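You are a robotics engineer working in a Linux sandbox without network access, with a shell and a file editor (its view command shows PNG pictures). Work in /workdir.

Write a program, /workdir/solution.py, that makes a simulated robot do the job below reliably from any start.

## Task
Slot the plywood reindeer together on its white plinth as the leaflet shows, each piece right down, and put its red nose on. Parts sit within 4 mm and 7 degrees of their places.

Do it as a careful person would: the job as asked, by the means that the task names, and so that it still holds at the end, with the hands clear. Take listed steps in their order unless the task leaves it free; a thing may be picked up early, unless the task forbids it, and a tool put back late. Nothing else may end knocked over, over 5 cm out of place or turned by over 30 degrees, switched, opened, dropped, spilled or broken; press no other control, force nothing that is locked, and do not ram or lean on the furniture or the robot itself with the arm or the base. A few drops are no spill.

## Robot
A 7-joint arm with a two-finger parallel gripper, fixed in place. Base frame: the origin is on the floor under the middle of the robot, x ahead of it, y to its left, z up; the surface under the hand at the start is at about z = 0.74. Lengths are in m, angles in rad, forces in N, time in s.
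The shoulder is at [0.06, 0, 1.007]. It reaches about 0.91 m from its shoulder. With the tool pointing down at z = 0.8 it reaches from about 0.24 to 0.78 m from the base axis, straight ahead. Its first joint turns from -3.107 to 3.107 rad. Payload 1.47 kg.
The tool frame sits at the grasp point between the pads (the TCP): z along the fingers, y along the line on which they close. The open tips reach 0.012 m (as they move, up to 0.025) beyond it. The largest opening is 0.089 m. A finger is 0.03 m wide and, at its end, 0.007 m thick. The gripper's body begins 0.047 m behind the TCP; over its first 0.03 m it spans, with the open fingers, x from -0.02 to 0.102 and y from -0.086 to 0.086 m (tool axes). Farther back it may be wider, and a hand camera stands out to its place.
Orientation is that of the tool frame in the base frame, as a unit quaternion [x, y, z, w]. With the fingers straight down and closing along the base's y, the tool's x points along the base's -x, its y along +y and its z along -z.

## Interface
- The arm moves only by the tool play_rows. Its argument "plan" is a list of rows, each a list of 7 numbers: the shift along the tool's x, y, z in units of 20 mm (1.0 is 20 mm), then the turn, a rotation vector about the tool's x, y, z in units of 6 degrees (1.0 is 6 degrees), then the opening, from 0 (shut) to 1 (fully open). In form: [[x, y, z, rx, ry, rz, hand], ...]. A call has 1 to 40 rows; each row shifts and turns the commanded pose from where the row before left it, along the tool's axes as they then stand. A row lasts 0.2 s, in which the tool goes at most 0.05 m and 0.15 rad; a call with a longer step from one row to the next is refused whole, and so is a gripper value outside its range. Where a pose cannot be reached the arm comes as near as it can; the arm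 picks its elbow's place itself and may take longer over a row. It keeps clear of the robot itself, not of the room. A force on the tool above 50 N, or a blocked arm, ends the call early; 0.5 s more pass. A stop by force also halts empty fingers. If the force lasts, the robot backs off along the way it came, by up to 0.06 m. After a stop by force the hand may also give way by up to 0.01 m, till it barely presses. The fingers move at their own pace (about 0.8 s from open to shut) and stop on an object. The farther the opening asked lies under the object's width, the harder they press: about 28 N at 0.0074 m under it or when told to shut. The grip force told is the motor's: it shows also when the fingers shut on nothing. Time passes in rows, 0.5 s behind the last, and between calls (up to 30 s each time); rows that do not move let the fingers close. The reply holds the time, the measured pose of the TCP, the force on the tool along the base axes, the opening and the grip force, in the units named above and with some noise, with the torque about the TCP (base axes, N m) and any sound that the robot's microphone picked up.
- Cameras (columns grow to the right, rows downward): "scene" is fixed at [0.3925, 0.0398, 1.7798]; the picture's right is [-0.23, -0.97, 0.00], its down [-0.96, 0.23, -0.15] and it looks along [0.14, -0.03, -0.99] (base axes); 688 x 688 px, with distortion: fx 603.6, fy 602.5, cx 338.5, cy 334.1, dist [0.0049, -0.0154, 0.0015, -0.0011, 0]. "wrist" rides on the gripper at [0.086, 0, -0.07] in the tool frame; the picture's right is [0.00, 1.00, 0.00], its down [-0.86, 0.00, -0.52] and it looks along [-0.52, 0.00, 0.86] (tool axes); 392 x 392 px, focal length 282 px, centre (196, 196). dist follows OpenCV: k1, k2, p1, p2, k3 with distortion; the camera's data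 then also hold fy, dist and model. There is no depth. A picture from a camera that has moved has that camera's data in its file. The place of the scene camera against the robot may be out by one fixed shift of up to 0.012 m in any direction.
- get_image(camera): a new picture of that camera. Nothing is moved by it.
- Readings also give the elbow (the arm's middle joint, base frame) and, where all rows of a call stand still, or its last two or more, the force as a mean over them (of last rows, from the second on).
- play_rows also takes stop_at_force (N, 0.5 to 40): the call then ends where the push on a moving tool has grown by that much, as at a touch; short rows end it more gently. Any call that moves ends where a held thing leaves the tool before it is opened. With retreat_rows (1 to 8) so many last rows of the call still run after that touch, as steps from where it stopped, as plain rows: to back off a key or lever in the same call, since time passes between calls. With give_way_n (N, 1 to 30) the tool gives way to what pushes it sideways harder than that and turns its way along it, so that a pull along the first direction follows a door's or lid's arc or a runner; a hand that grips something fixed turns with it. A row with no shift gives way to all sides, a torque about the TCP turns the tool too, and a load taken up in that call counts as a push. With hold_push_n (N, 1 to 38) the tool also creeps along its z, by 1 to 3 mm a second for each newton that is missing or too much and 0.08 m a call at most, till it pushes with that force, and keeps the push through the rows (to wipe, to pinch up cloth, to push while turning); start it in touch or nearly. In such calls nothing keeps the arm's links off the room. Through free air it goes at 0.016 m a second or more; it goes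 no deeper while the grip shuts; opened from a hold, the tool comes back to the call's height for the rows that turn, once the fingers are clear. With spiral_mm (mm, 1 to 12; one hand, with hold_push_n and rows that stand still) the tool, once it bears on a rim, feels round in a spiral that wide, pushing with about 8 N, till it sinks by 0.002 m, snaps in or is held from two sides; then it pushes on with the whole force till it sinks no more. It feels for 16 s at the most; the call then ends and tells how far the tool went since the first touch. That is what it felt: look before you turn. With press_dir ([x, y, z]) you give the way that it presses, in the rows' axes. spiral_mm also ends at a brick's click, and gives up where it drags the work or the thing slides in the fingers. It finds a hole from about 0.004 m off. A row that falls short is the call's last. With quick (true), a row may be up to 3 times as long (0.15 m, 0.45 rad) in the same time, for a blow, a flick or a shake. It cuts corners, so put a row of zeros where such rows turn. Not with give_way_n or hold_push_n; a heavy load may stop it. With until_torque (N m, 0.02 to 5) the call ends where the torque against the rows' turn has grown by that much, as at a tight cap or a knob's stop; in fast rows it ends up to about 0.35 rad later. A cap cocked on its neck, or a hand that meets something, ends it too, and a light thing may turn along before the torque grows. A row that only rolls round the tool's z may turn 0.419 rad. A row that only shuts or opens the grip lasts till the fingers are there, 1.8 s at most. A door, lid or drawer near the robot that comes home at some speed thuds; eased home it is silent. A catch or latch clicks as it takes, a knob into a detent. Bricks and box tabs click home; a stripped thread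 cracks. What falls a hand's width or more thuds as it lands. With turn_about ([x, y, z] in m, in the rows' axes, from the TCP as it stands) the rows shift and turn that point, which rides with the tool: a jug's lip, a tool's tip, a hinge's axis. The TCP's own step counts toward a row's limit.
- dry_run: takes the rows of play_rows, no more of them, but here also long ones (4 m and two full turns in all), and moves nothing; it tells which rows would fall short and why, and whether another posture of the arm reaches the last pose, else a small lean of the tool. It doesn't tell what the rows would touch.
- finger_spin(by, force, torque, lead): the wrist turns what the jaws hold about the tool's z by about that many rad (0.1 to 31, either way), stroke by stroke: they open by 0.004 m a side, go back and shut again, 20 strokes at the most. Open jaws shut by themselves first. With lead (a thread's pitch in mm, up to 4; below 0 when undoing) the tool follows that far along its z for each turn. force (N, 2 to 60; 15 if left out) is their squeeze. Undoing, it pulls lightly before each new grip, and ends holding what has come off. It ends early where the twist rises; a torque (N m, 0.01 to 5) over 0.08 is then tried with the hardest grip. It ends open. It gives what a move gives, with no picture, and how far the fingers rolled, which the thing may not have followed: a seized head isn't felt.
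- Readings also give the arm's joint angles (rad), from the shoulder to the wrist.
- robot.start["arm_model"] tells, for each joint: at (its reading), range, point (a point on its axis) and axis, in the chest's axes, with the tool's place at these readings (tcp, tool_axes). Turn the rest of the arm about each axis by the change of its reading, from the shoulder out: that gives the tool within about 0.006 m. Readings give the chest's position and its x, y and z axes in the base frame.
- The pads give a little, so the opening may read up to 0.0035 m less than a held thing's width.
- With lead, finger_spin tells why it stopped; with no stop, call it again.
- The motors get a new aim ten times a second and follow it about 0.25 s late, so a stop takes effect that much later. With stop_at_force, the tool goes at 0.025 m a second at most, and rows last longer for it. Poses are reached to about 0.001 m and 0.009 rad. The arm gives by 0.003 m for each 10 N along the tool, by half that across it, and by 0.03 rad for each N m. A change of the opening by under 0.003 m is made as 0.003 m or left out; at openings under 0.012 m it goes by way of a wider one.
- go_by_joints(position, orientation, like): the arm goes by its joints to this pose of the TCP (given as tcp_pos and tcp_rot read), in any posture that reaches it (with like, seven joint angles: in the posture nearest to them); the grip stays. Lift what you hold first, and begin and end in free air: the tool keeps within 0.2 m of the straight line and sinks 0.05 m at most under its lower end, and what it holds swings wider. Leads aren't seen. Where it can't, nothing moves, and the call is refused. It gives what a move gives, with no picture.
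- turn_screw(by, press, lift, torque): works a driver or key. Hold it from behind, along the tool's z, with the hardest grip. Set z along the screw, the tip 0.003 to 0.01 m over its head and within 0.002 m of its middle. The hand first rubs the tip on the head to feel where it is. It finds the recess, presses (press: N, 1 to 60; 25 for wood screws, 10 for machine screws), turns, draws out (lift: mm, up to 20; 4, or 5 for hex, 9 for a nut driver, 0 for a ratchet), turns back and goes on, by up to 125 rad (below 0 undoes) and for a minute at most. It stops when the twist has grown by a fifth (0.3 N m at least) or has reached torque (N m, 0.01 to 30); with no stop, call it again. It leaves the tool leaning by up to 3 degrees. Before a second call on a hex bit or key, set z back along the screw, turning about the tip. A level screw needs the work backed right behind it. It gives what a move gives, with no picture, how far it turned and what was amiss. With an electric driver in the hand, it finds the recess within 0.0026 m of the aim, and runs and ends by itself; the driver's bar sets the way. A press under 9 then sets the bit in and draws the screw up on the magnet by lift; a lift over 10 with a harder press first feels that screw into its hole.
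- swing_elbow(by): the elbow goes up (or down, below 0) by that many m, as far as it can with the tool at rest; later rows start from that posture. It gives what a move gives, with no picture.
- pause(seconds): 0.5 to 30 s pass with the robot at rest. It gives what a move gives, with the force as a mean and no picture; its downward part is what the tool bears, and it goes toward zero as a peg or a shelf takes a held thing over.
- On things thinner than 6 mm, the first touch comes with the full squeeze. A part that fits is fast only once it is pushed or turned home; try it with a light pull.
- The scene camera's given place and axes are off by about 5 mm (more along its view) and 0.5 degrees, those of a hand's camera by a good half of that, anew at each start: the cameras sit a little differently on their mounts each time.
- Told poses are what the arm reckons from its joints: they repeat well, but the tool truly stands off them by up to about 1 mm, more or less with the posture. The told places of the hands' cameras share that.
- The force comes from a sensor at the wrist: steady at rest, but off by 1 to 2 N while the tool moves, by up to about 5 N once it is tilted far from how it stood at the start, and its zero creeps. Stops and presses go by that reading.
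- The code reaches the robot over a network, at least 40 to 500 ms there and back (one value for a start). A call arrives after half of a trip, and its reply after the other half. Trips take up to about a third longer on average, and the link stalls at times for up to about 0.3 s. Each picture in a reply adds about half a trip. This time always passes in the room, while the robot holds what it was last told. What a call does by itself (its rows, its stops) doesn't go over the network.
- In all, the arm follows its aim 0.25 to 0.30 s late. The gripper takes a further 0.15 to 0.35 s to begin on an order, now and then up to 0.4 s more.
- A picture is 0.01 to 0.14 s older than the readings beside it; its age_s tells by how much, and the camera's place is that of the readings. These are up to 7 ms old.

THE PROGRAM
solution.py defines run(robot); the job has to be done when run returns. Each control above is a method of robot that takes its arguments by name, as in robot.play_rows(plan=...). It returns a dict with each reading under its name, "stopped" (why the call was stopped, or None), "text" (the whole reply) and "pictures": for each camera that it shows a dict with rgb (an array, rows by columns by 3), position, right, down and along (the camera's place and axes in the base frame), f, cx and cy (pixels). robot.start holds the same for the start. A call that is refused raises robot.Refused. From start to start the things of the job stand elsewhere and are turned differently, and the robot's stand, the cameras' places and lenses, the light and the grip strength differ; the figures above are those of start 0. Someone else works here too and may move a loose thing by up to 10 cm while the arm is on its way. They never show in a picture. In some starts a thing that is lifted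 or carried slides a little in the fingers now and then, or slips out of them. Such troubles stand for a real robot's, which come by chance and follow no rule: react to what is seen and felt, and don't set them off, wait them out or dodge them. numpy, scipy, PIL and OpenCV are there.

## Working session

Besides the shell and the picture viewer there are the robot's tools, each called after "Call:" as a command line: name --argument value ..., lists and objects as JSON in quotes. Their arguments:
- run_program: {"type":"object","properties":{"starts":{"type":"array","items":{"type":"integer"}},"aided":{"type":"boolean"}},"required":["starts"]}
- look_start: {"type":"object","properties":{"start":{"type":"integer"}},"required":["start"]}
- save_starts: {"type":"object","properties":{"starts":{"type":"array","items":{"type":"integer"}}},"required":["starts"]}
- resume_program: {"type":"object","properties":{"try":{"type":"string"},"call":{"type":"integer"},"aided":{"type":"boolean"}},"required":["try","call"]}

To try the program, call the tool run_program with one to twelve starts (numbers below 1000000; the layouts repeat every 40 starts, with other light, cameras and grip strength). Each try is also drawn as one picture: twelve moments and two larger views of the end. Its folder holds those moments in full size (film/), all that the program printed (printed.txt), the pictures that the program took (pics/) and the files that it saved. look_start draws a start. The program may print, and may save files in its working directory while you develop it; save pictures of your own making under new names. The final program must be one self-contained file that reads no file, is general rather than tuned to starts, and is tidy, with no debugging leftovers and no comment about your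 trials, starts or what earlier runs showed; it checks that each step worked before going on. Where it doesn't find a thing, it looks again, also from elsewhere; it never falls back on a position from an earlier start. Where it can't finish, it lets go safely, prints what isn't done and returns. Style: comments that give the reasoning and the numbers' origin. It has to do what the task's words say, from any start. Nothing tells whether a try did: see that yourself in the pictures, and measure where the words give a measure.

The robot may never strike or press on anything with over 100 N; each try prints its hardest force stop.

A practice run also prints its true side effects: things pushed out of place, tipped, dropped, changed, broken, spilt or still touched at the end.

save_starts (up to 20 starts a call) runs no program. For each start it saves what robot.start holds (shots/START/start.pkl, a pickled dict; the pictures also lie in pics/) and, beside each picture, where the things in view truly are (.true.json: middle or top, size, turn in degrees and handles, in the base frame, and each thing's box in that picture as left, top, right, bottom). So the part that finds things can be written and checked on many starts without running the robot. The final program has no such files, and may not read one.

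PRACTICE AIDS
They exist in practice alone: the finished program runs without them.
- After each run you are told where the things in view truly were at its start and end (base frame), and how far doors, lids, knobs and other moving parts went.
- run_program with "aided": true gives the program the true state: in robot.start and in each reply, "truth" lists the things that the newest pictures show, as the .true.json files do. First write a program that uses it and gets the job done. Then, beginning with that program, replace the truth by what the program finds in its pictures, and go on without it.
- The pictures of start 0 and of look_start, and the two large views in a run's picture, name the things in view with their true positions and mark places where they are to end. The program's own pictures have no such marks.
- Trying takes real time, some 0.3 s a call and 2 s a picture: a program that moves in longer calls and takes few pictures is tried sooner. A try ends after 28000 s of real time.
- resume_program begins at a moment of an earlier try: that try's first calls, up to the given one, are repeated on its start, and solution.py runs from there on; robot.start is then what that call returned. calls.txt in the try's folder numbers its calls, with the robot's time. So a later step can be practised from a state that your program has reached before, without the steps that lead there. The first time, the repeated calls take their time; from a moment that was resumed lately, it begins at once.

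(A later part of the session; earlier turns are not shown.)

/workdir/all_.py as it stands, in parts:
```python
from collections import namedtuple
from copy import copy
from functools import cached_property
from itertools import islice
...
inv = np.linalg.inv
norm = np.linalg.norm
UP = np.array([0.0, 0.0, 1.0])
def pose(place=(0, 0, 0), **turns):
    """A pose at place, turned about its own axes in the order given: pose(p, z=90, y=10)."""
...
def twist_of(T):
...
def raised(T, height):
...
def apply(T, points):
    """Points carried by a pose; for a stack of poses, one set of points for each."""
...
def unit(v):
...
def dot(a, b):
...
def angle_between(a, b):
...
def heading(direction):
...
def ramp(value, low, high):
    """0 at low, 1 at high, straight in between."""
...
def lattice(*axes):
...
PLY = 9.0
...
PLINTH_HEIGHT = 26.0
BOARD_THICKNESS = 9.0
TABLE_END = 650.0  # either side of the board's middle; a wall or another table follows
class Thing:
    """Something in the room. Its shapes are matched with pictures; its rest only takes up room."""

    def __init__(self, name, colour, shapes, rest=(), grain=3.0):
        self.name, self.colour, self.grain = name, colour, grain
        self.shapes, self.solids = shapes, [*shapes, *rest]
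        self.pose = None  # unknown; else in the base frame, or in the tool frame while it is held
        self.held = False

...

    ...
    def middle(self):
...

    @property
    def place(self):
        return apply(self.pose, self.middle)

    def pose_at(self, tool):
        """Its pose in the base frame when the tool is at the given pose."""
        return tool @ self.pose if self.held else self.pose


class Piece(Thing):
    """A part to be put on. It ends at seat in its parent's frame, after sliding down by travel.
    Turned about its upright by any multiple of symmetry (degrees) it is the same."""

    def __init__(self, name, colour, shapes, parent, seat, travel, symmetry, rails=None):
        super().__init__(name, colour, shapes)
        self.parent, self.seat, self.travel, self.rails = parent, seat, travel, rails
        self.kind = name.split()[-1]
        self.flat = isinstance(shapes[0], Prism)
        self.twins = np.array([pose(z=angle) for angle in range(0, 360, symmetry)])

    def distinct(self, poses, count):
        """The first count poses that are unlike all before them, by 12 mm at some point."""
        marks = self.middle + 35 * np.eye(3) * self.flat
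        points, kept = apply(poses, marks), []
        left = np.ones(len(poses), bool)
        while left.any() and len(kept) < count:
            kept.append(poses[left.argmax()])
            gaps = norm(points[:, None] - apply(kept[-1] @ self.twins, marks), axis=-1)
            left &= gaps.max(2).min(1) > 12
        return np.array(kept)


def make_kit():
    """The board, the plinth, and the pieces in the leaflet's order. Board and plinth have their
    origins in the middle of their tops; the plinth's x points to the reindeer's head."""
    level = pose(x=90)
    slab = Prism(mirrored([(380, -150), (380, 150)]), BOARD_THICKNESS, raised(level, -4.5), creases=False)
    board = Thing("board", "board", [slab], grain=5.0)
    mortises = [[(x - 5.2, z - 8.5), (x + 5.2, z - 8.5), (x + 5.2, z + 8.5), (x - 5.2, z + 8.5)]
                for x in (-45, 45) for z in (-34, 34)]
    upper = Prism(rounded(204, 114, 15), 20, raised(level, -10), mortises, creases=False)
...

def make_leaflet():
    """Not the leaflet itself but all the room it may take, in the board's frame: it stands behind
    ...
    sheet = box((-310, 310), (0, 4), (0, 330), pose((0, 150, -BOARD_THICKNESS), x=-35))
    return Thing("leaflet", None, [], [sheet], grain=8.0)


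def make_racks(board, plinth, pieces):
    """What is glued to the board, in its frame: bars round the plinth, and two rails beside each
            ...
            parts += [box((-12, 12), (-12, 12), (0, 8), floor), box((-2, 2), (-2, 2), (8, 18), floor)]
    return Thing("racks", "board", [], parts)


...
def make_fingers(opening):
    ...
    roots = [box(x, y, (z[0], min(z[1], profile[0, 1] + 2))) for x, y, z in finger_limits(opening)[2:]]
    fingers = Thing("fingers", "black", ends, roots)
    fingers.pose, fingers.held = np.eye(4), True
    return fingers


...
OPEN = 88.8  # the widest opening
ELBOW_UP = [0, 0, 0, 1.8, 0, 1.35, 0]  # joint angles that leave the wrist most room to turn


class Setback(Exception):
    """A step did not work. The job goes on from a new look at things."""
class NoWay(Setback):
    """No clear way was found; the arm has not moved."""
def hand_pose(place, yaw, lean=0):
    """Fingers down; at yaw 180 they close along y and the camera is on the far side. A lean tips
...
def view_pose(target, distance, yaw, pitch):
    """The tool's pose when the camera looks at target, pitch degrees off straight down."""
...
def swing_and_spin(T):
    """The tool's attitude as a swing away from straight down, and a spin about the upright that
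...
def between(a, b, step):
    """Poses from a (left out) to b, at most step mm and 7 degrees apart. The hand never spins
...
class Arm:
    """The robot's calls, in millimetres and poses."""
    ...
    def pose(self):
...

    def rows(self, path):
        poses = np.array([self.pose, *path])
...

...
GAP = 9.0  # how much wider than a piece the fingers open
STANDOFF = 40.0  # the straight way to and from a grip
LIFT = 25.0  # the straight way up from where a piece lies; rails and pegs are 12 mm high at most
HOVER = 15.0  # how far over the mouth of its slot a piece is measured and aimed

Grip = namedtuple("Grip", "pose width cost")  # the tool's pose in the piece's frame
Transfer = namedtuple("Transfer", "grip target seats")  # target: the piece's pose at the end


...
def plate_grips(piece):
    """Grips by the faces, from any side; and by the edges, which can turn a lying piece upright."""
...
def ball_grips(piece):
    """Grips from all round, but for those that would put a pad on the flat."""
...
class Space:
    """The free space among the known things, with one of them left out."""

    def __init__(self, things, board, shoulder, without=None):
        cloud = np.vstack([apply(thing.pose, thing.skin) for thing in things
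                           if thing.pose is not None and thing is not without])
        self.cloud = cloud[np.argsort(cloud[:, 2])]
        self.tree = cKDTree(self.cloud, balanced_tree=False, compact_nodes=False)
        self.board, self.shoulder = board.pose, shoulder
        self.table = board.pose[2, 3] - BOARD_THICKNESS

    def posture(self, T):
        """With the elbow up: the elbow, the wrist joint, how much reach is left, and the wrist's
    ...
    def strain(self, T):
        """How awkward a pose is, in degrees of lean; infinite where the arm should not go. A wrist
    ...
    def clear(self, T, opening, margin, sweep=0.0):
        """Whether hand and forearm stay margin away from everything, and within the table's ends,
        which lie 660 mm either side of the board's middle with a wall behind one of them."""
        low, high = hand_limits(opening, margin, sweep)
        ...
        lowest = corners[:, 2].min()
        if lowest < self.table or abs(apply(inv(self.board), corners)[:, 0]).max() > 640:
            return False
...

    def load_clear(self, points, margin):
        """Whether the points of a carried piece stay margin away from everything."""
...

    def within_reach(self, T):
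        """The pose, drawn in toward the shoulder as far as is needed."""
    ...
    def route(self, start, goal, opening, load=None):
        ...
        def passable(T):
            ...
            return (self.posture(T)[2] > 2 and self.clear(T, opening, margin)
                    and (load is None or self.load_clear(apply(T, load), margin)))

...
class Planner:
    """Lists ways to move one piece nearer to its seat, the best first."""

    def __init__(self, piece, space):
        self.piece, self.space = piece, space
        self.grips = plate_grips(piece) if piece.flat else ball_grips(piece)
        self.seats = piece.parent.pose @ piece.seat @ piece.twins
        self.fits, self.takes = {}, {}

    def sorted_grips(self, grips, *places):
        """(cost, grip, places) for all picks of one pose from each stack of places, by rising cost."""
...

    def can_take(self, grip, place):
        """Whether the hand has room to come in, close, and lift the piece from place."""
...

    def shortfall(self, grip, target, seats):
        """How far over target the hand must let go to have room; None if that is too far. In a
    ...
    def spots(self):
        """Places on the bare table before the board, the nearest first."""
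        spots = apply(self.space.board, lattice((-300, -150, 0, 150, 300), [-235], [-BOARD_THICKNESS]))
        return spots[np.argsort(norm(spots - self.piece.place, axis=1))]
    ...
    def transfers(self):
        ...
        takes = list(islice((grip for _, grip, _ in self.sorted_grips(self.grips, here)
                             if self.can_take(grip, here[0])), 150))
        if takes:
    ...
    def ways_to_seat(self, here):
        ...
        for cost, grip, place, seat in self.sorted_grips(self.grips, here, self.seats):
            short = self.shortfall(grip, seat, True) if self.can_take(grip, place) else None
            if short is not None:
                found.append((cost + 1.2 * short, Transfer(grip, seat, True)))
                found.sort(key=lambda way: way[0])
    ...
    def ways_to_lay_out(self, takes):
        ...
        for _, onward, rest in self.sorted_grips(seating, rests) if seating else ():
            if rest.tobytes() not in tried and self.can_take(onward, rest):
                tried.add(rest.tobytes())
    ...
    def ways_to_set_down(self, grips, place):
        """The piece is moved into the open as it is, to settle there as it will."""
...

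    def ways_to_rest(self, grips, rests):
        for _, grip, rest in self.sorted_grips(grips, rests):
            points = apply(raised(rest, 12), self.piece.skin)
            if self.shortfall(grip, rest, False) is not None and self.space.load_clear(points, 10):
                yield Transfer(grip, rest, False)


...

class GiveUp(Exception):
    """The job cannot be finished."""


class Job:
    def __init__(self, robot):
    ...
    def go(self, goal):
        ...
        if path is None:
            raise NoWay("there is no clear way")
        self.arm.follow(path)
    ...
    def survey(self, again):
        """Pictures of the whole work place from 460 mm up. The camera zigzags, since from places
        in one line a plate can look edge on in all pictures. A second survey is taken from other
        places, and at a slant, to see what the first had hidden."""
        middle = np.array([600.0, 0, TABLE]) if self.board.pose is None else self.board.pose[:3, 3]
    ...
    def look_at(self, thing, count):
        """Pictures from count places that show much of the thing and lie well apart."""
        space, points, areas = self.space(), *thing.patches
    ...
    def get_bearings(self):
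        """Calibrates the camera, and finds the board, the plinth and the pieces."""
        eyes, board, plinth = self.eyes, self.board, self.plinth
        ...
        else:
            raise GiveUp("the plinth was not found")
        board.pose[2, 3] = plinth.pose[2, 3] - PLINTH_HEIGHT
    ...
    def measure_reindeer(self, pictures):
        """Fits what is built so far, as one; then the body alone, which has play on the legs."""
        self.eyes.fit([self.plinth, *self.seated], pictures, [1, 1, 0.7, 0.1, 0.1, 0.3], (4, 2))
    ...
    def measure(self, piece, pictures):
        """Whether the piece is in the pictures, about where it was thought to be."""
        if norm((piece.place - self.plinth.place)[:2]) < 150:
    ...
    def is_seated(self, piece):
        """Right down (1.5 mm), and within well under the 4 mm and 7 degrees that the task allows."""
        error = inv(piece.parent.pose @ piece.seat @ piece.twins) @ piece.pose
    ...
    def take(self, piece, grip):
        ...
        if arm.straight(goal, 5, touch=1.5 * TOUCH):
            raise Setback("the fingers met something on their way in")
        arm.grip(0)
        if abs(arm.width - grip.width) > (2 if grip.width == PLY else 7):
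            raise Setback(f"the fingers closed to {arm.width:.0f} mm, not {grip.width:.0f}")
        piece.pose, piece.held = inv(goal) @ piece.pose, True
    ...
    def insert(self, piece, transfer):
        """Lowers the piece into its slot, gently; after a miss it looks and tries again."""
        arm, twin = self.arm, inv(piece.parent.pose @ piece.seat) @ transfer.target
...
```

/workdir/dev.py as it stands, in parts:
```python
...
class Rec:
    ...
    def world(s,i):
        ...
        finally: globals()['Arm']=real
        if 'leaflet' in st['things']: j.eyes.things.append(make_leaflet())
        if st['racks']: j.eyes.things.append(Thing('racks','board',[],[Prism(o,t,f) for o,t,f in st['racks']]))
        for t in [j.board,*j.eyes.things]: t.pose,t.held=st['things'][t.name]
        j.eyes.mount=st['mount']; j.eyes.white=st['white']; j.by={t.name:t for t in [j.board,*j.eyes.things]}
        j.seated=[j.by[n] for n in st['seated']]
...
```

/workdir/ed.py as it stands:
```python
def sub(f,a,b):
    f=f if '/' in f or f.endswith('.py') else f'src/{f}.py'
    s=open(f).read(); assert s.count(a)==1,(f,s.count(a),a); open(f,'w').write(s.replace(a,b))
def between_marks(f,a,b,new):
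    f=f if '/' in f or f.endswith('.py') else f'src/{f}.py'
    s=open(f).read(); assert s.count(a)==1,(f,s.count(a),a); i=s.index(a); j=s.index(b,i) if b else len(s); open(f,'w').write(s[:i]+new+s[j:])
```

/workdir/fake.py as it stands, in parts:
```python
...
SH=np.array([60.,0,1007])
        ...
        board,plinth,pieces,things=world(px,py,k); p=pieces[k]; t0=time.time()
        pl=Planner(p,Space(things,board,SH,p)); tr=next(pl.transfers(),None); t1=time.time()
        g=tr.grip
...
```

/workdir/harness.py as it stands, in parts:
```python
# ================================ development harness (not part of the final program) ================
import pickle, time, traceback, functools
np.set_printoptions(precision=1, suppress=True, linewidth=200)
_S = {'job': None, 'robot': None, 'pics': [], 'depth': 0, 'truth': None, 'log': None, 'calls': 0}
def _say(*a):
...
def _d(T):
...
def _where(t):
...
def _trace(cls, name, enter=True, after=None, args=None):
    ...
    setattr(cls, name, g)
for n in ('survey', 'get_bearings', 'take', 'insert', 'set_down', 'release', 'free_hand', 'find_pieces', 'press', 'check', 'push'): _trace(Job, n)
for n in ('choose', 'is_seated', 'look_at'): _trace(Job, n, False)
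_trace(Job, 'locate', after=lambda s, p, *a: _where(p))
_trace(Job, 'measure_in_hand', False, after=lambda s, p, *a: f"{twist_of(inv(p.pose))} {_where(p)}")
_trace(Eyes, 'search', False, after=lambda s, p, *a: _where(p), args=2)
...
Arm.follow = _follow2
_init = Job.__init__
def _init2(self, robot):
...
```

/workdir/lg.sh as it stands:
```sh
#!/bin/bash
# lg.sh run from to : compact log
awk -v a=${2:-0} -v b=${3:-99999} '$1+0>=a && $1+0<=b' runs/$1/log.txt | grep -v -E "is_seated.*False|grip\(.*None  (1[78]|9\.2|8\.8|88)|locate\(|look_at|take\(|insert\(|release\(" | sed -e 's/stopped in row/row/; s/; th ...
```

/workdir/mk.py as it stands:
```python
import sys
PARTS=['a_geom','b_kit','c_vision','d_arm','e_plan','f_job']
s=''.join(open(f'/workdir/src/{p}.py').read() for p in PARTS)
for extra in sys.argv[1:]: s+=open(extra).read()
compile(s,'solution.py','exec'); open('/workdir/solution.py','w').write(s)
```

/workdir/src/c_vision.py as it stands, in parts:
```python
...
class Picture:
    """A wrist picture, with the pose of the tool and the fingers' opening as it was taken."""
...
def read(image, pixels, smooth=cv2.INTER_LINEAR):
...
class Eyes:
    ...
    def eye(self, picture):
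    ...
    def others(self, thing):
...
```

```bash
cd /workdir && python3 - <<'E'
from ed import *
sub('d_arm','''ELBOW_UP = [0, 0, 0, 1.8, 0, 1.35, 0]  # joint angles that leave the wrist most room to turn
''','')
between_marks('d_arm','    def rows(self, path):',None,'''    @property
    def elbow(self):
        return 1000 * np.array(self.reply["elbow"])

    def call(self, control, **arguments):
        try:
            return getattr(self.robot, control)(**arguments)
        except self.robot.Refused as refusal:
            raise NoWay(f"{control} was refused: {refusal}") from None

    def move(self, control, **arguments):
        self.reply = self.call(control, **arguments)
        if self.reply["stopped"]:
            raise Setback(self.reply["stopped"])

    def rows(self, path):
        poses = np.array([self.pose, *path])
        steps = twist_of(inv(poses[:-1]) @ poses[1:]) / [20, 20, 20, 6, 6, 6]
        return [[*map(float, step), float(self.opening / OPEN)] for step in steps]

    def can_follow(self, path):
        """Asks the robot whether all of the path is in reach; one call takes 40 rows."""
        path = [path[i] for i in np.unique(np.linspace(0, len(path) - 1, 40).round().astype(int))]
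        return "every row is in reach" in self.call("dry_run", plan=self.rows(path))["text"]

    def play(self, rows, **guard):
        """Gives whether the guard ended the rows; any other stop is a setback."""
        for first in range(0, len(rows), 40):
            self.reply = self.call("play_rows", plan=rows[first:first + 40], **guard)
            stopped = self.reply["stopped"]
            if stopped and (not guard or "left the tool" in stopped):
                raise Setback(stopped)
            if stopped:
                return True
        return False

    def follow(self, path, touch=None):
        """Goes along the path and comes to rest. With touch (N) it goes slowly and stops at that
        force; gives whether it did."""
        rows = self.rows([*path, path[-1], path[-1]])
        touched = self.play(rows, stop_at_force=touch) if touch else self.play(rows)
        if not touched and norm(self.pose[:3, 3] - path[-1][:3, 3]) > 12:
            raise Setback("the arm fell short of its goal")
        return touched

    def straight(self, goal, step=15, touch=None):
        return self.follow(between(self.pose, goal, step), touch)

    def feel_for_hole(self):
        """Presses down lightly and feels round in a spiral, 4 mm wide."""
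        self.play(self.rows([self.pose] * 3), hold_push_n=6, spiral_mm=4, press_dir=(-self.pose[2, :3]).tolist())

    def grip(self, opening):
        self.opening = min(opening, OPEN)
        self.play([[0, 0, 0, 0, 0, 0, float(self.opening / OPEN)]])

    def unfold(self, goal):
        """Goes to goal by the joints, into the posture that has the elbow up and all joints in mid
        range. On straight paths the arm picks its own posture, which drifts toward their ends."""
        bearing = float(np.radians(heading(goal[:3, 3])))
        turn = Rotation.from_matrix(goal[:3, :3]).as_quat()
        self.move("go_by_joints", position=(goal[:3, 3] / 1000).tolist(), orientation=turn.tolist(),
                  like=[bearing, 0, 0, 2, 0, 1, bearing])
        self.move("pause", seconds=0.5)

    def picture(self):
        raw = self.call("get_image", camera="wrist")["pictures"]["wrist"]
        return Picture(raw, self.pose[:3, 3], self.width)
''')
sub('d_arm','''    def move(self, control, **arguments):
        self.reply = self.call(control, **arguments)
        if self.reply["stopped"]:
            raise Setback(self.reply["stopped"])

''','')
sub('d_arm','''        self.move("go_by_joints", position=(goal[:3, 3] / 1000).tolist(), orientation=turn.tolist(),
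                  like=[bearing, 0, 0, 2, 0, 1, bearing])
        self.move("pause", seconds=0.5)
''','''        self.reply = self.call("go_by_joints", position=(goal[:3, 3] / 1000).tolist(),
                               orientation=turn.tolist(), like=[bearing, 0, 0, 2, 0, 1, bearing])
        if self.reply["stopped"]:
            raise Setback(self.reply["stopped"])
        self.reply = self.call("pause", seconds=0.5)

    def raise_elbow(self, height):
        self.reply = self.call("swing_elbow", by=float(height / 1000))
''')

# ---- planner
sub('e_plan','''HOVER = 15.0  # how far over the mouth of its slot a piece is measured and aimed
''','''HOVER = 40.0  # a carried piece comes no nearer to its slot at speed, since it may have slid down
''')
sub('e_plan','''Transfer = namedtuple("Transfer", "grip target seats")  # target: the piece's pose at the end
''','''# target: the piece's pose at the end; short: how far over that it is let go; seats: into its slot?
Transfer = namedtuple("Transfer", "grip target short seats")
''')
sub('e_plan','''    def __init__(self, things, board, shoulder, without=None):
        cloud = np.vstack([apply(thing.pose, thing.skin) for thing in things
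                           if thing.pose is not None and thing is not without])
        self.cloud = cloud[np.argsort(cloud[:, 2])]
        self.tree = cKDTree(self.cloud, balanced_tree=False, compact_nodes=False)
        self.board, self.shoulder = board.pose, shoulder
        self.table = board.pose[2, 3] - BOARD_THICKNESS
''','''    def __init__(self, board, plinth, things, shoulder):
        cloud = np.vstack([apply(thing.pose, thing.skin) for thing in (board, *things)])
        self.cloud = cloud[np.argsort(cloud[:, 2])]
        self.tree = cKDTree(self.cloud, balanced_tree=False, compact_nodes=False)
        self.board, self.plinth, self.shoulder = board, plinth, shoulder
        self.table = board.pose[2, 3] - BOARD_THICKNESS

    def heights(self, points):
        """How high the points are over what lies under them: the table, the board or the plinth."""
        heights = points[:, 2] - self.table
        for slab in (self.board, self.plinth):
            local = apply(inv(slab.pose), points)
            heights = np.where((abs(local[:, :2]) < slab.shapes[0].high).all(1), local[:, 2], heights)
        return heights

    def gap(self, points, most):
        """How near the points come to anything, up to most."""
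        gaps, _ = self.tree.query(points, distance_upper_bound=most)
        return min(gaps.min(), points[:, 2].min() - self.table, most)

    def bears(self, piece):
        """Whether the piece could rest where it is thought to be, neither sunk in nor afloat,
        allowing for the error of pictures from afar."""
        points = apply(piece.pose, piece.skin)
        return (self.heights(points) < -5).mean() < 0.15 and self.gap(points, 15) < 15
''')
sub('e_plan','''        """Whether hand and forearm stay margin away from everything, and within the table's ends,
        which lie 660 mm either side of the board's middle with a wall behind one of them."""''','''        """Whether hand and forearm stay margin away from everything, and within the table's ends."""''')
sub('e_plan','abs(apply(inv(self.board), corners)[:, 0]).max() > 640','abs(apply(inv(self.board.pose), corners)[:, 0]).max() > TABLE_END')
between_marks('e_plan','    def load_clear(','    def within_reach','')
sub('e_plan','(load is None or self.load_clear(apply(T, load), margin))','(load is None or margin <= 0 or self.gap(apply(T, load), margin) == margin)')
sub('e_plan','''    def __init__(self, piece, space):
        self.piece, self.space = piece, space
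        self.grips = plate_grips(piece) if piece.flat else ball_grips(piece)
        self.seats = piece.parent.pose @ piece.seat @ piece.twins
        self.fits, self.takes = {}, {}
''','''    def __init__(self, piece, space, failed=()):
        """failed: poses of the tool in which taking the piece has not worked."""
        self.piece, self.space, self.failed = piece, space, failed
        self.grips = plate_grips(piece) if piece.flat else ball_grips(piece)
        self.seats = piece.parent.pose @ piece.seat @ piece.twins
        self.fits, self.takes = {}, {}

    @cached_property
    def lift(self):
        """How far the piece is lifted straight up: till it is 6 mm clear of everything, which takes
        longer if it is stuck in a slot; under an overhang, only to where it is freest."""
        skin, core = apply(self.piece.pose, self.piece.skin), apply(self.piece.pose, self.piece.core)
        options = []
        for height in range(5, 80, 5):
            if height > 5 and self.space.gap(core + height * UP, 2) < 2:
                break
            options.append((-self.space.gap(skin + height * UP, 6), abs(height - LIFT), height))
        return min(options)[2]
''')
between_marks('e_plan','    def can_take(','    def shortfall','''    def can_take(self, grip, place, lift):
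        """Whether the hand has room to come in, close, and lift the piece from place."""
        key, T, clear = (id(grip), place.tobytes()), place @ grip.pose, self.space.clear
        if key not in self.takes:
            self.takes[key] = (all(norm(twist_of(inv(T) @ other)) > 12 for other in self.failed)
                               and clear(T, grip.width, 0.6) and clear(T, grip.width + GAP, 0.6, STANDOFF)
                               and clear(raised(T, lift), grip.width, 1.0)
                               and self.space.strain(T @ pose((0, 0, -STANDOFF))) < np.inf)
        return self.takes[key]

''')
sub('e_plan','apply(self.space.board, lattice(','apply(self.space.board.pose, lattice(')
sub('e_plan','if self.can_take(grip, here[0])), 150))','if self.can_take(grip, here[0], self.lift)), 150))')
sub('e_plan','if self.can_take(grip, place) else None','if self.can_take(grip, place, self.lift) else None')
sub('e_plan','Transfer(grip, seat, True)','Transfer(grip, seat, short, True)')
sub('e_plan','self.can_take(onward, rest):','self.can_take(onward, rest, LIFT):')
between_marks('e_plan','    def ways_to_rest(',None,'''    def ways_to_rest(self, grips, rests):
        for _, grip, rest in self.sorted_grips(grips, rests):
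            short = self.shortfall(grip, rest, False)
            if short is not None and self.space.gap(apply(raised(rest, 12), self.piece.skin), 10) == 10:
                yield Transfer(grip, rest, short, False)
''')
E
cat > src/f_job.py <<'E'


# --------------------------------------------------------------------------------------------------
# The job
# --------------------------------------------------------------------------------------------------

TABLE = 740.0  # roughly, as the task gives it; the board's height is measured
HIGH = TABLE + 360  # up here the hand is well over the reindeer and the leaflet (both 270 mm)
HOME = hand_pose((560, 0, HIGH), 180)
SURE = 0.55  # the share of edges that agree is 0.7 to 0.95 for a right pose, under 0.45 for a wrong one
GONE = 0.35  # with a smaller share, a thing is not where it was
TOUCH = 4.0  # N: twice the force reading's error while the tool moves
AIM = 10.0  # how far over the mouth of its slot a piece is aimed
# The slots' chamfers take in a piece that is 2 mm off, so a miss is tried again in such steps.
RETRIES = [(0, 0), (0, 0), (2, 0), (-2, 0), (0, 2), (0, -2)]
STEPS = 70  # the job takes 16 steps if all goes well, and a slip adds three or four


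class GiveUp(Exception):
    """The job cannot be finished."""


class Job:
    def __init__(self, robot):
        self.arm = Arm(robot)
        self.board, self.plinth, self.pieces = make_kit()
        self.eyes = Eyes(self.board, [self.plinth, *self.pieces])
        self.seated = []
        self.surveys = 0
        self.unsure = True  # whether things may have moved since the last survey
        self.nose_stand = None  # where the nose stood at first, upright on a peg
        self.first_hold = None  # the picture of a piece just gripped, and its pose in the hand then
        self.failed = []  # poses of the tool in which taking a piece has just failed

    def space(self, without=None):
        return Space(self.board, self.plinth, self.eyes.others(without), self.arm.shoulder)

    @property
    def held(self):
        return next((piece for piece in self.pieces if piece.held), None)

    def route(self, goal):
        """A way round everything to goal, with the fingers as they are and whatever they hold."""
        piece = self.held
        load = apply(piece.pose, piece.skin) if piece else None
        return self.space(piece).route(self.arm.pose, goal, self.arm.width, load)

    def go(self, goal):
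        arm, path = self.arm, self.route(goal)
        # The route is clear only with the elbow up.
        sag = self.space(self.held).posture(arm.pose)[0][2] - arm.elbow[2]
        if sag > 60:
            arm.raise_elbow(sag)
        if path is None or not arm.can_follow(path):
            raise NoWay("there is no clear way")
        arm.follow(path)

    def rise(self):
        """Takes the hand up over everything; straight up and gently if it is hemmed in."""
        arm = self.arm
        if self.board.pose is not None and arm.pose[2, 3] < HIGH - 20:
            top = self.space(self.held).within_reach(raised(arm.pose, HIGH - arm.pose[2, 3]))
            path = self.route(top)
            if path:
                arm.follow(path)
            elif arm.straight(top, 5, touch=2 * TOUCH):
                raise Setback("the hand is caught")

    def go_home(self):
        self.rise()
        self.arm.unfold(HOME)

    # Looking --------------------------------------------------------------------------------------

    def survey(self):
        """Pictures of the whole work place from 460 mm up. The camera zigzags, since from places
        in one line a plate can look edge on in all pictures. Every other survey is taken from
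        other places, to see what the last had hidden."""
        self.go_home()
        self.arm.grip(OPEN)
        self.surveys += 1
        pictures = []
        for index, y in enumerate(np.linspace(-400, 400, 6)):
            near = (index + self.surveys) % 2
            self.arm.unfold(view_pose((470 if near else 590, y, TABLE), 460, 180, 0))
            pictures.append(self.arm.picture())
        self.arm.unfold(HOME)
        return pictures

    def look_at(self, thing, count, pitches=(5, 25, 40, 55)):
        """Pictures from count places that show much of the thing and lie well apart."""
        arm, space, (points, areas) = self.arm, self.space(), thing.patches
        points, areas = apply(thing.pose, points), areas @ thing.pose[:3, :3].T
        distance = 125 + 1.1 * thing.shapes[0].radius
        views = np.array([view_pose(thing.place, distance + farther, yaw, pitch)
                          for farther, yaw, pitch in lattice((0, 70), np.arange(0, 360, 30), pitches)])
        strains = space.strain(views)
        usable = [i for i in np.flatnonzero(strains < np.inf)
                  if all(space.clear(views[i], opening, 20) for opening in (OPEN, 0))]
        views, eyes = views[usable], apply(views[usable], self.eyes.mount[:3, 3])
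        shown = np.array([np.maximum(dot(areas, unit(eye - points)), 0)
                          @ ~self.eyes.hidden(view, points + 1.5 * unit(areas), self.eyes.others(thing))
                          / norm(eye - thing.place) for view, eye in zip(views, eyes)])
        worth = np.sqrt(shown / shown.max(initial=1e-9)) - 0.003 * strains[usable]
        pictures = []
        while len(pictures) < count and (worth > 0).any():
            turns = abs(swing_and_spin(views)[1] - swing_and_spin(arm.pose)[1])
            best = np.where(worth > 0, worth * (1 - 0.002 * turns), -1).argmax()
            try:
                self.go(views[best])
            except NoWay:
                worth[best] = 0
                continue
            if arm.opening < OPEN:
                arm.grip(OPEN)  # so that the fingers are out of the picture's middle
            pictures.append(arm.picture())
            worth = worth * ramp(angle_between(eyes - thing.place, eyes[best] - thing.place), 10, 60)
        return pictures

    def find_plinth(self, pictures):
        """Finds the plinth anywhere on the board; what is built on it goes along."""
        eyes, plinth, before = self.eyes, self.plinth, self.plinth.pose
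        eyes.find_slab(plinth, pictures, self.board.pose[2, 3] + PLINTH_HEIGHT)
        if eyes.fit([plinth], pictures, [5, 5, 10, 0.03, 0.03, 2], (8, 4, 2)) < SURE:
            plinth.pose = before
            raise Setback("the plinth was not found")
        for piece in self.seated:
            piece.pose = plinth.pose @ inv(before) @ piece.pose
        self.board.pose[2, 3] = plinth.pose[2, 3] - PLINTH_HEIGHT

    def search(self, piece, pictures, around=None):
        """Searches the pictures for the piece: at its seat, and all over the table or near a point."""
        space, before = self.space(piece), piece.pose
        places = lattice(np.arange(200, 950, 7), np.arange(-750, 750, 7), space.table + np.arange(5, 250, 7))
        x, y, _ = apply(inv(self.board.pose), places).T
        keep = (abs(x) < TABLE_END) & ((y < 165) | (abs(x) > 310))  # not in the leaflet
        # Only the reindeer stands higher than the tallest piece.
        keep &= (places[:, 2] < space.table + 130) | (norm((places - self.plinth.place)[:, :2], axis=1) < 150)
        if around is not None:
            keep &= norm(places - around, axis=1) < 130
        lots = self.eyes.guesses(piece, pictures, places[keep])
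        if piece.parent is self.plinth or piece.parent in self.seated:
            lots.append(((piece.parent.pose @ piece.seat)[None], np.array([2, 2, 6, 4, 4, 2])))
        found = self.eyes.search(piece, pictures, lots, space.bears) > SURE
        piece.pose = piece.pose if found else before
        return found

    def find_pieces(self, pictures):
        """Checks all pieces, and searches for those that are not where they were: the largest
        first, since a small one would also fit on a large one of its colour."""
        for piece in sorted(self.pieces, key=lambda piece: -len(piece.skin)):
            before = piece.pose
            there = before is not None and self.eyes.fit([piece], pictures, [1.5, 1.5, 1.5, 1, 1, 1], (3, 2)) > GONE
            piece.pose = before
            if not there:
                self.search(piece, pictures)
                self.seated = [other for other in self.seated if other is not piece]

    def get_bearings(self):
        """Calibrates the camera, and finds the board, the plinth and the pieces."""
        eyes, board = self.eyes, self.board
        pictures = self.survey()
        if eyes.calibrate(pictures) < SURE:
            raise Setback("the fingers were not found in the pictures")
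        eyes.find_slab(board, pictures, TABLE + BOARD_THICKNESS)
        eyes.balance_white(pictures)
        self.find_plinth(pictures)
        eyes.fit([board], pictures, [5, 5, 0.01, 0.01, 0.01, 2], (8, 4, 2))
        # What is fixed to the board shares its pose, and so follows when its height is corrected.
        eyes.things.append(make_leaflet(board))
        self.find_pieces(pictures)
        eyes.things.append(make_racks(board, self.plinth, self.pieces))
        nose = self.pieces[-1]
        self.nose_stand = None if nose.pose is None else nose.place

    def look_round(self):
        if self.plinth.pose is None:
            return self.get_bearings()
        pictures = self.survey()
        if self.measure_reindeer(pictures) < GONE:
            self.find_plinth(pictures)
        self.find_pieces(pictures)

    def measure_reindeer(self, pictures):
        """Fits what is built so far, as one; then the body alone, which has play on the legs."""
        agreement = self.eyes.fit([self.plinth, *self.seated], pictures, [1, 1, 0.7, 0.1, 0.1, 0.3], (4, 2))
        for body in (piece for piece in self.seated if piece.kind == "body"):
            agreement = min(agreement, self.eyes.fit([body], pictures, [0.7, 0.5, 0.3, 0.5, 0.2, 0.5], (3, 2)))
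        self.board.pose[2, 3] = self.plinth.pose[2, 3] - PLINTH_HEIGHT
        return agreement

    def measure(self, piece, pictures):
        """Whether the piece is in the pictures, about where it was thought to be."""
        if norm((piece.place - self.plinth.place)[:2]) < 150:
            self.measure_reindeer(pictures)
        turn = 3 if piece.flat else 0.01
        if self.eyes.fit([piece], pictures, [3, 3, 3, turn, turn, turn], (8, 4, 2), pose(piece.place)) < SURE:
            return False
        # A plate that lies flat tells the height of the floor just there, for the fingertips' sake.
        error = self.space(piece).heights(piece.place[None])[0] - PLY / 2
        if abs(error) < 4 and abs(piece.pose[2, 1]) > 0.998:
            self.board.pose[2, 3] += error
        return True

    def locate(self, piece):
        """Measures the piece from close by. If it is not there, searches round about."""
        for _ in range(0 if piece.pose is None else 3):
            pictures, expected = self.look_at(piece, 2), piece.place
            if self.measure(piece, pictures):
                return
            if not self.search(piece, pictures, expected):
                break
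        piece.pose = None
        raise Setback(f"the {piece.name} was not found")

    def is_seated(self, piece):
        """Right down (1.5 mm), and within well under the 4 mm and 7 degrees that the task allows."""
        error = inv(piece.parent.pose @ piece.seat @ piece.twins) @ piece.pose
        shift = apply(error, piece.middle) - piece.middle
        turn = norm(twist_of(error)[:, 3:], axis=1) * piece.flat
        return ((norm(shift, axis=1) < 3) & (shift[:, 2] < 1.5) & (turn < 5)).any()

    def track(self, piece):
        """Looks how the held piece sits in the fingers now, and gives the picture."""
        picture = self.arm.picture()
        first_picture, piece.pose = self.first_hold
        piece.pose = self.eyes.find_slide(piece, first_picture, picture) @ piece.pose
        if self.arm.width > PLY + 3:
            self.fit_in_hand(piece, picture)
        return picture

    def fit_in_hand(self, piece, picture):
        """A plate held by its faces is seen edge on, which tells little; any other hold shows well."""
        play = 1.5 if self.arm.width > PLY + 3 else 0.15
        turn = np.array([0.4, 1.5 * play, 0.4]) * (1 if piece.flat else 0.01)
        self.eyes.fit([piece], [picture], [play, 0.5, play, *turn], about=pose((0, 0, 15)))

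    # Handling -------------------------------------------------------------------------------------

    def choose(self, piece):
        """The best transfer for which there is a clear way that the arm can follow, and its lift."""
        space, planner = self.space(), Planner(piece, self.space(piece), self.failed)
        for transfer in islice(planner.transfers(), 25):
            grip, start = transfer.grip, piece.pose @ transfer.grip.pose
            lifted, end = raised(start, planner.lift), transfer.target @ grip.pose
            there = space.route(self.arm.pose, space.gate(start, grip.width + GAP), grip.width + GAP)
            onward = there and planner.space.route(lifted, raised(end, self.hover(piece, transfer)),
                                                   grip.width, apply(inv(grip.pose), piece.skin))
            if onward and self.arm.can_follow([*there, start, start, *onward, raised(end, transfer.short)]):
                return transfer, planner.lift
        self.failed.clear()
        raise Setback(f"there is no room to take the {piece.name}")

    @staticmethod
    def hover(piece, transfer):
        return piece.travel + HOVER if transfer.seats else HOVER

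    def take(self, piece, grip, lift):
        arm = self.arm
        self.failed.append(piece.pose @ grip.pose)
        arm.grip(grip.width + GAP)
        gate = inv(piece.pose) @ self.space().gate(piece.pose @ grip.pose, arm.opening)
        self.go(piece.pose @ gate)
        # The arm's own error changes with its posture, so the last look is taken from here.
        turn = 0.5 if piece.flat else 0.01
        if self.eyes.fit([piece], [arm.picture()], [0.7, 0.7, 0.4, turn, turn, turn], (4, 2), pose(piece.place)) < GONE:
            raise Setback(f"the {piece.name} is no longer where it was")
        goal = piece.pose @ grip.pose
        arm.straight(piece.pose @ gate)
        if arm.straight(goal, 5, touch=1.5 * TOUCH):
            # Close to the goal, it is the table under the fingertips: they come just off it.
            if norm(arm.pose[:3, 3] - goal[:3, 3]) > 3:
                raise Setback("the fingers met something on their way in")
            arm.straight(raised(arm.pose, 1))
        arm.grip(0)
        if abs(arm.width - grip.width) > (2 if grip.width == PLY else 7):
            raise Setback(f"the fingers closed to {arm.width:.0f} mm, not {grip.width:.0f}")
        # The pads draw the piece into their middle and in line with them.
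        piece.pose, piece.held = pose((inv(arm.pose) @ goal)[:3, 3] * [1, 0, 1]) @ inv(grip.pose), True
        picture = arm.picture()
        self.fit_in_hand(piece, picture)
        self.first_hold = picture, piece.pose
        arm.straight(raised(arm.pose, lift), 6)
        self.failed.clear()

    def deliver(self, piece, transfer):
        self.track(piece)
        self.go(raised(transfer.target @ inv(piece.pose), self.hover(piece, transfer)))
        (self.insert if transfer.seats else self.set_down)(piece, transfer)

    def lower(self, goal, lowest):
        """Goes down over goal till the piece touches, but no lower than lowest."""
        return self.arm.straight(raised(goal, lowest[2, 3] - goal[2, 3]), 3, touch=TOUCH)

    def insert(self, piece, transfer):
        """Lowers the piece into its slot, gently; after a miss it looks and tries again."""
        def is_in():
            """From 6 mm in, the slot guides the piece and it slides home by its own weight."""
            return arm.pose[2, 3] - goal[2, 3] < piece.travel - 6

        arm, twin = self.arm, inv(piece.parent.pose @ piece.seat) @ transfer.target
        arm.straight(raised(arm.pose, AIM - HOVER), 5, touch=TOUCH)
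        for offset in RETRIES:
            if self.measure_reindeer([self.track(piece)]) < GONE:
                raise Setback("the reindeer is not as it was")
            seat = piece.parent.pose @ pose((*offset, 0)) @ piece.seat @ twin
            goal = seat @ inv(piece.pose)
            arm.straight(raised(goal, piece.travel + 5), 5, touch=TOUCH)
            # A piece can only have slid down, so it touches before the hand is as low as planned.
            self.lower(goal, raised(seat @ transfer.grip.pose, transfer.short))
            # The mortises have no chamfer. Feeling round would twist a piece held off its middle.
            if not is_in() and piece.kind == "legs":
                arm.feel_for_hole()
            if is_in():
                return self.release(piece, seat)
            arm.straight(raised(arm.pose, AIM), 5)
        raise Setback(f"the {piece.name} does not go into its slot")

    def set_down(self, piece, transfer):
        self.track(piece)
        goal = transfer.target @ inv(piece.pose)
        self.arm.straight(raised(goal, LIFT), 5, touch=TOUCH)
        touched = self.lower(goal, raised(transfer.target @ transfer.grip.pose, transfer.short - 0.5))
        self.release(piece, raised(self.arm.pose @ piece.pose, 0 if touched else -transfer.short))

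    def release(self, piece, place):
        piece.pose, piece.held = place, False
        self.withdraw()

    def withdraw(self):
        """Opens the fingers a little, and draws the hand back along them."""
        arm = self.arm
        if arm.opening == 0:
            arm.grip(arm.width + GAP)
        arm.straight(self.space().gate(arm.pose, arm.opening), 10)

    def put_aside(self, piece):
        """Sets a held piece down on the bare table, to be taken anew."""
        self.go_home()
        self.track(piece)
        grip = Grip(inv(piece.pose), self.arm.width, 0)
        for transfer in islice(Planner(piece, self.space(piece)).ways_to_set_down([grip], HOME @ piece.pose), 8):
            with suppress(NoWay):
                return self.deliver(piece, transfer)
        raise Setback(f"there is no room to set the {piece.name} down")

    def back_off(self):
        """After a setback: notes whether the piece is lost, and takes an empty hand out of the way."""
        piece, self.unsure = self.held, True
        if piece and self.arm.width < PLY / 2:
            piece.pose, piece.held = None, False
        if not self.held and self.plinth.pose is not None and self.arm.pose[2, 3] < HIGH - 20:
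            with suppress(Setback):
                self.withdraw()

    # Step by step ---------------------------------------------------------------------------------

    @property
    def missing(self):
        return [piece for piece in self.pieces if piece not in self.seated]

    def advance(self, piece):
        """Ticks the piece off if it is seen to be in its seat; else moves it there, or nearer."""
        self.locate(piece)
        if self.is_seated(piece):
            self.seated.append(piece)
            return
        if not piece.flat and (self.nose_stand is None or norm(piece.place - self.nose_stand) > 6):
            self.eyes.find_axis(piece, self.look_at(piece, 2) + self.look_at(piece, 4, pitches=[55]))
        transfer, lift = self.choose(piece)
        self.take(piece, transfer.grip, lift)
        self.deliver(piece, transfer)

    def inspect(self):
        """Looks at the whole reindeer once more, since a later piece may have moved an earlier one."""
        pictures = self.look_at(next(piece for piece in self.pieces if piece.kind == "body"), 3)
        self.measure_reindeer(pictures)
        for piece in self.pieces:
            turn = 1 if piece.flat else 0.01
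            agreement = self.eyes.fit([piece], pictures, [1, 1, 1, turn, turn, turn], (4, 2), pose(piece.place))
            if agreement < GONE or not self.is_seated(piece):
                self.seated.remove(piece)
        return not self.missing

    def step(self):
        """Does the next thing that is due. Gives whether the reindeer is finished."""
        if self.held:
            self.put_aside(self.held)
        elif self.unsure:
            self.look_round()
            self.unsure = False
        elif self.missing:
            self.advance(self.missing[0])
        else:
            return self.inspect()
        return False

    def finish(self):
        """Leaves the hand empty and clear of everything."""
        with suppress(Setback):
            if self.held:
                self.put_aside(self.held)
        with suppress(Setback):
            self.go_home()


def run(robot):
    job = Job(robot)
    for _ in range(STEPS):
        try:
            if job.step():
                break
        except Setback as setback:
            print(f"Setback: {setback}")
            job.back_off()
    job.finish()
    if job.missing:
        print("Not done. Not in place:", ", ".join(piece.name for piece in job.missing))
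    else:
        print("The reindeer is finished.")
E
python3 - <<'E'
from ed import *
sub('a_geom','from copy import copy\n','from contextlib import suppress\nfrom copy import copy\n')
sub('b_kit','def make_leaflet():','def make_leaflet(board):')
sub('b_kit','''    return Thing("leaflet", None, [], [sheet], grain=8.0)''','''    return Thing("leaflet", None, [], [sheet], grain=8.0, at=board.pose)''')
sub('b_kit','''    return Thing("racks", "board", [], parts)''','''    return Thing("racks", "board", [], parts, at=board.pose)''')
sub('b_kit','rest=(), grain=3.0):','rest=(), grain=3.0, at=None):')
sub('b_kit','self.pose = None  # unknown; else in the base frame, or in the tool frame while it is held','self.pose = at  # None if unknown; in the base frame, or in the tool frame while it is held')
sub('b_kit','''    fingers = Thing("fingers", "black", ends, roots)
    fingers.pose, fingers.held = np.eye(4), True
''','''    fingers = Thing("fingers", "black", ends, roots, at=np.eye(4))
    fingers.held = True
''')
sub('f_job','''class GiveUp(Exception):
    """The job cannot be finished."""


''','')
sub('dev.py','make_leaflet())','make_leaflet(j.board))')
sub('dev.py',"        j.eyes.mount=st['mount']","        for t in j.eyes.things:\n            if t.name in ('racks','leaflet'): t.pose=j.board.pose\n        j.eyes.mount=st['mount']")
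sub('fake.py','make_leaflet()','make_leaflet(board)')
sub('fake.py','Space(things,board,SH,p)','Space(board,plinth,[t for t in things[1:] if t is not p],SH)')
E
python3 fake.py
```

```text
front legs SEAT w9.0 c0 tip[-0.  0. 45.] | tcp[567. 175. 819.] spin-17 lean0^ to180 (184, 44, 0) -> tcp[ 582. -135.  833.] spin13 lean0^ to180 (180, 46, 0) short 0.0 tilt0 0.1 (18, 884) 0.1
hind legs SEAT w9.0 c0 tip[-0.  0. 45.] | tcp[567. 235. 819.] spin-23 lean0^ to180 (162, 46, 0) -> tcp[582. -45. 833.] spin4 lean0^ to180 (195, 45, 0) short 0.0 tilt0 0.1 (17, 884) 0.1
body SEAT w9.0 c0 tip[ 2.  0. 21.] | tcp[697. 182. 795.] spin75 lean0^ to-90 (61, 57, 0) -> tcp[582. -92. 867.] spin99 lean0^ to-90 (182, 50, 0) short 0.0 tilt0 0.1 (20, 950) 0.1
saddle SEAT w9.0 c0 tip[-21.   0.  14.] | tcp[ 541. -345.  788.] spin33 lean10^ to0 (165, 33, 10) -> tcp[556. -82. 880.] spin8 lean10^ to0 (249, 36, 2) short 0.0 tilt0 0.1 (23, 1016) 0.1
ears SEAT w9.0 c0 tip[-23.   0.  12.] | tcp[ 544. -410.  785.] spin37 lean0^ to180 (90, 51, 0) -> tcp[ 559. -150.  961.] spin15 lean0^ to180 (160, 64, 0) short 0.0 tilt0 0.1 (22, 1023) 0.0
antlers SEAT w9.0 c0 tip[-22.   0.  32.] | tcp[ 545. -280.  806.] spin27 lean0^ to180 (162, 45, 0) -> tcp[ 560. -175.  978.] spin17 lean0^ to180 (145, 67, 0) short 0.0 tilt0 0.1 (18, 1043) 0.1
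nose SEAT w21.0 c0 tip[-0.  0.  2.] | tcp[ 687. -315.  783.] spin-5 lean0^ to150 (22, 65, 0) -> tcp[ 582. -212.  951.] spin-70 lean0^ to90 (125, 65, 0) short 0.0 tilt0 0.2 (21, 1002) 0.0
front legs SEAT w9.0 c0 tip[-0.  0. 45.] | tcp[567. 275. 819.] spin-26 lean0^ to180 (144, 48, 0) -> tcp[582. -35. 833.] spin3 lean0^ to180 (195, 45, 0) short 0.0 tilt0 0.1 (18, 884) 0.1
hind legs SEAT w9.0 c0 tip[-0.  0. 45.] | tcp[567. 335. 819.] spin-31 lean0^ to180 (114, 52, 0) -> tcp[582.  55. 833.] spin-5 lean0^ to180 (194, 45, 0) short 0.0 tilt0 0.1 (17, 884) 0.1
body SEAT w9.0 c0 tip[ 2.  0. 21.] | tcp[697. 282. 795.] spin68 lean0^ to-90 (27, 65, 0) -> tcp[582.   8. 867.] spin89 lean0^ to-90 (190, 50, 0) short 0.0 tilt0 0.1 (20, 950) 0.1
saddle SEAT w9.0 c6 tip[21.  0. 14.] | tcp[ 593. -245.  788.] spin22 lean10v to180 (97, 61, 4) -> tcp[608.  18. 880.] spin-2 lean10v to180 (117, 69, 0) short 0.0 tilt0 0.1 (23, 1016) 0.1
ears SEAT w9.0 c0 tip[-23.   0.  12.] | tcp[ 544. -310.  785.] spin30 lean0^ to180 (149, 44, 0) -> tcp[559. -50. 961.] spin5 lean0^ to180 (178, 63, 0) short 0.0 tilt0 0.1 (22, 1023) 0.0
antlers SEAT w9.0 c0 tip[-22.   0.  32.] | tcp[ 545. -180.  806.] spin18 lean0^ to180 (205, 41, 0) -> tcp[560. -75. 978.] spin8 lean0^ to180 (167, 66, 0) short 0.0 tilt0 0.1 (18, 1043) 0.1
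nose SEAT w21.0 c0 tip[-0.  0.  2.] | tcp[ 687. -215.  783.] spin2 lean0^ to165 (61, 56, 0) -> tcp[ 582. -112.  951.] spin-79 lean0^ to90 (152, 63, 0) short 0.0 tilt0 0.2 (23, 1002) 0.0
front legs SEAT w9.0 c0 tip[-0.  0. 45.] | tcp[567. 375. 819.] spin-33 lean0^ to180 (91, 55, 0) -> tcp[582.  65. 833.] spin-6 lean0^ to180 (193, 45, 0) short 0.0 tilt0 0.1 (18, 884) 0.1
hind legs SEAT w9.0 c0 tip[-0.  0. 45.] | tcp[567. 435. 819.] spin-37 lean0^ to180 (54, 61, 0) -> tcp[582. 155. 833.] spin-15 lean0^ to180 (174, 47, 0) short 0.0 tilt0 0.1 (17, 884) 0.1
body SEAT w9.0 c12 tip[57.  0. 77.] | tcp[697. 319. 849.] spin65 lean20^ to90 (40, 59, 21) -> tcp[582.  45. 921.] spin86 lean20^ to90 (174, 60, 23) short 0.0 tilt0 0.1 (20, 1004) 0.1
saddle SEAT w9.0 c6 tip[21.  0. 14.] | tcp[ 593. -145.  788.] spin14 lean10v to180 (129, 57, 2) -> tcp[608. 118. 880.] spin-11 lean10v to180 (106, 70, 2) short 0.0 tilt0 0.1 (23, 1016) 0.1
ears SEAT w9.0 c0 tip[-23.   0.  12.] | tcp[ 544. -210.  785.] spin21 lean0^ to180 (196, 39, 0) -> tcp[559.  50. 961.] spin-5 lean0^ to180 (178, 63, 0) short 0.0 tilt0 0.1 (22, 1023) 0.0
antlers SEAT w9.0 c0 tip[-22.   0.  32.] | tcp[545. -80. 806.] spin8 lean0^ to180 (230, 39, 0) -> tcp[560.  25. 978.] spin-3 lean0^ to180 (171, 65, 0) short 0.0 tilt0 0.1 (18, 1043) 0.1
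nose SEAT w21.0 c0 tip[-0.  0.  2.] | tcp[ 687. -115.  783.] spin-5 lean0^ to165 (87, 52, 0) -> tcp[582. -12. 951.] spin-89 lean0^ to90 (163, 62, 0) short 0.0 tilt0 0.2 (23, 1002) 0.0
front legs SEAT w9.0 c0 tip[-0.  0. 45.] | tcp[617. 325. 819.] spin-28 lean0^ to180 (77, 57, 0) -> tcp[632.  15. 833.] spin-1 lean0^ to180 (147, 49, 0) short 0.0 tilt0 0.1 (18, 884) 0.1
hind legs SEAT w9.0 c0 tip[-0.  0. 45.] | tcp[617. 385. 819.] spin-32 lean0^ to180 (45, 63, 0) -> tcp[632. 105. 833.] spin-9 lean0^ to180 (138, 50, 0) short 0.0 tilt0 0.1 (17, 884) 0.1
body SEAT w9.0 c12 tip[55.  0. 77.] | tcp[747. 267. 848.] spin70 lean30^ to90 (19, 65, 32) -> tcp[632.  -7. 920.] spin91 lean30^ to90 (116, 70, 31) short 0.0 tilt0 0.1 (20, 1003) 0.1
saddle SEAT w9.0 c6 tip[21.  0. 14.] | tcp[ 643. -195.  788.] spin17 lean10v to180 (67, 66, 3) -> tcp[658.  68. 880.] spin-6 lean10v to180 (65, 76, 1) short 0.0 tilt0 0.1 (23, 1016) 0.1
ears SEAT w9.0 c0 tip[-23.   0.  12.] | tcp[ 594. -260.  785.] spin24 lean0^ to180 (130, 46, 0) -> tcp[609.  -0. 961.] spin0 lean0^ to180 (135, 66, 0) short 0.0 tilt0 0.1 (22, 1023) 0.0
antlers SEAT w9.0 c0 tip[-22.   0.  32.] | tcp[ 595. -130.  806.] spin12 lean0^ to180 (172, 44, 0) -> tcp[610. -25. 978.] spin2 lean0^ to180 (126, 68, 0) short 0.0 tilt0 0.1 (18, 1043) 0.1
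nose SEAT w21.0 c0 tip[-0.  0.  2.] | tcp[ 737. -165.  783.] spin-2 lean0^ to165 (27, 63, 0) -> tcp[632. -62. 951.] spin-84 lean0^ to90 (114, 66, 0) short 0.0 tilt0 0.2 (23, 1002) 0.0
```

```bash
cd /workdir && python3 - <<'E'
from ed import *
sub('harness.py',"""for n in ('survey', 'get_bearings', 'take', 'insert', 'set_down', 'release', 'free_hand', 'find_pieces', 'press', 'check', 'push'): _trace(Job, n)
for n in ('choose', 'is_seated', 'look_at'): _trace(Job, n, False)""","""for n in ('look_round', 'take', 'insert', 'set_down', 'release', 'put_aside', 'inspect', 'push', 'finish'): _trace(Job, n)
for n in ('choose', 'is_seated', 'look_at', 'survey'): _trace(Job, n, False)
_trace(Arm, 'feel_for_hole', False, after=lambda s: s.reply['text'][-200:].replace('\\n', ' ') * 0 + str(s.pose[:3, 3]))
_trace(Arm, 'raise_elbow', False)
_trace(Eyes, 'find_axis', False, after=lambda s, p, *a: _where(p))""")
sub('harness.py',"""_trace(Job, 'measure_in_hand', False, after=lambda s, p, *a: f"{twist_of(inv(p.pose))} {_where(p)}")""","""_trace(Job, 'track', False, after=lambda s, p, *a: f"slid{(p.place - apply(s.first_hold[1], p.middle))} {twist_of(inv(s.first_hold[1]) @ p.pose)[3:]} {_where(p)}")""")
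sub('harness.py',"""_init = Job.__init__""","""_rng = np.random.default_rng(); _dropped = set()
_go = Job.go
def _go2(self, goal):
    p = self.held
    if p and p.name not in _dropped:
        _dropped.add(p.name)
        if _rng.random() < _DROP.get(p.kind, _DROP.get('all', 0)):
            arm = self.arm; path = self.route(goal) or [arm.pose]; f = float(np.clip(_rng.uniform(-0.1, 1.1), 0, 1))
            k = int(f * len(path)); path = [arm.pose, *path, path[-1], path[-1], path[-1]][:k + 4]
            rows = arm.rows(path)
            for r in rows[k:]: r[6] = (arm.width + 3.5) / OPEN
            for i in range(0, len(rows), 40): arm.reply = arm.robot.play_rows(plan=rows[i:i + 40])
            arm.reply = arm.robot.pause(seconds=0.7); arm.grip(0); _say('FORCED DROP', p.name, round(f, 2), _d(arm.pose))
            raise Setback(f'forced drop of {p.name} at {f:.2f}')
    return _go(self, goal)
Job.go = _go2
_init = Job.__init__""")
sub('harness.py',"import pickle, time, traceback, functools\n","import pickle, time, traceback, functools\n_DROP = globals().get('_DROP', {})\n")
sub('mk.py',"for extra in sys.argv[1:]: s+=open(extra).read()","for extra in sys.argv[1:]: s+=open(extra).read() if extra.endswith('.py') else '\\n_DROP = dict(%s)\\n'%extra")
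sub('lg.sh','|insert\\(|release\\(','|insert\\(|release\\(|guarded False')
E
python3 mk.py harness.py
```

```text
Traceback (most recent call last):
  File "<stdin>", line 28, in <module>
  File "/workdir/ed.py", line 3, in sub
    s=open(f).read(); assert s.count(a)==1,(f,s.count(a),a); open(f,'w').write(s.replace(a,b))
      ~~~~^^^
FileNotFoundError: [Errno 2] No such file or directory: 'src/lg.sh.py'
```

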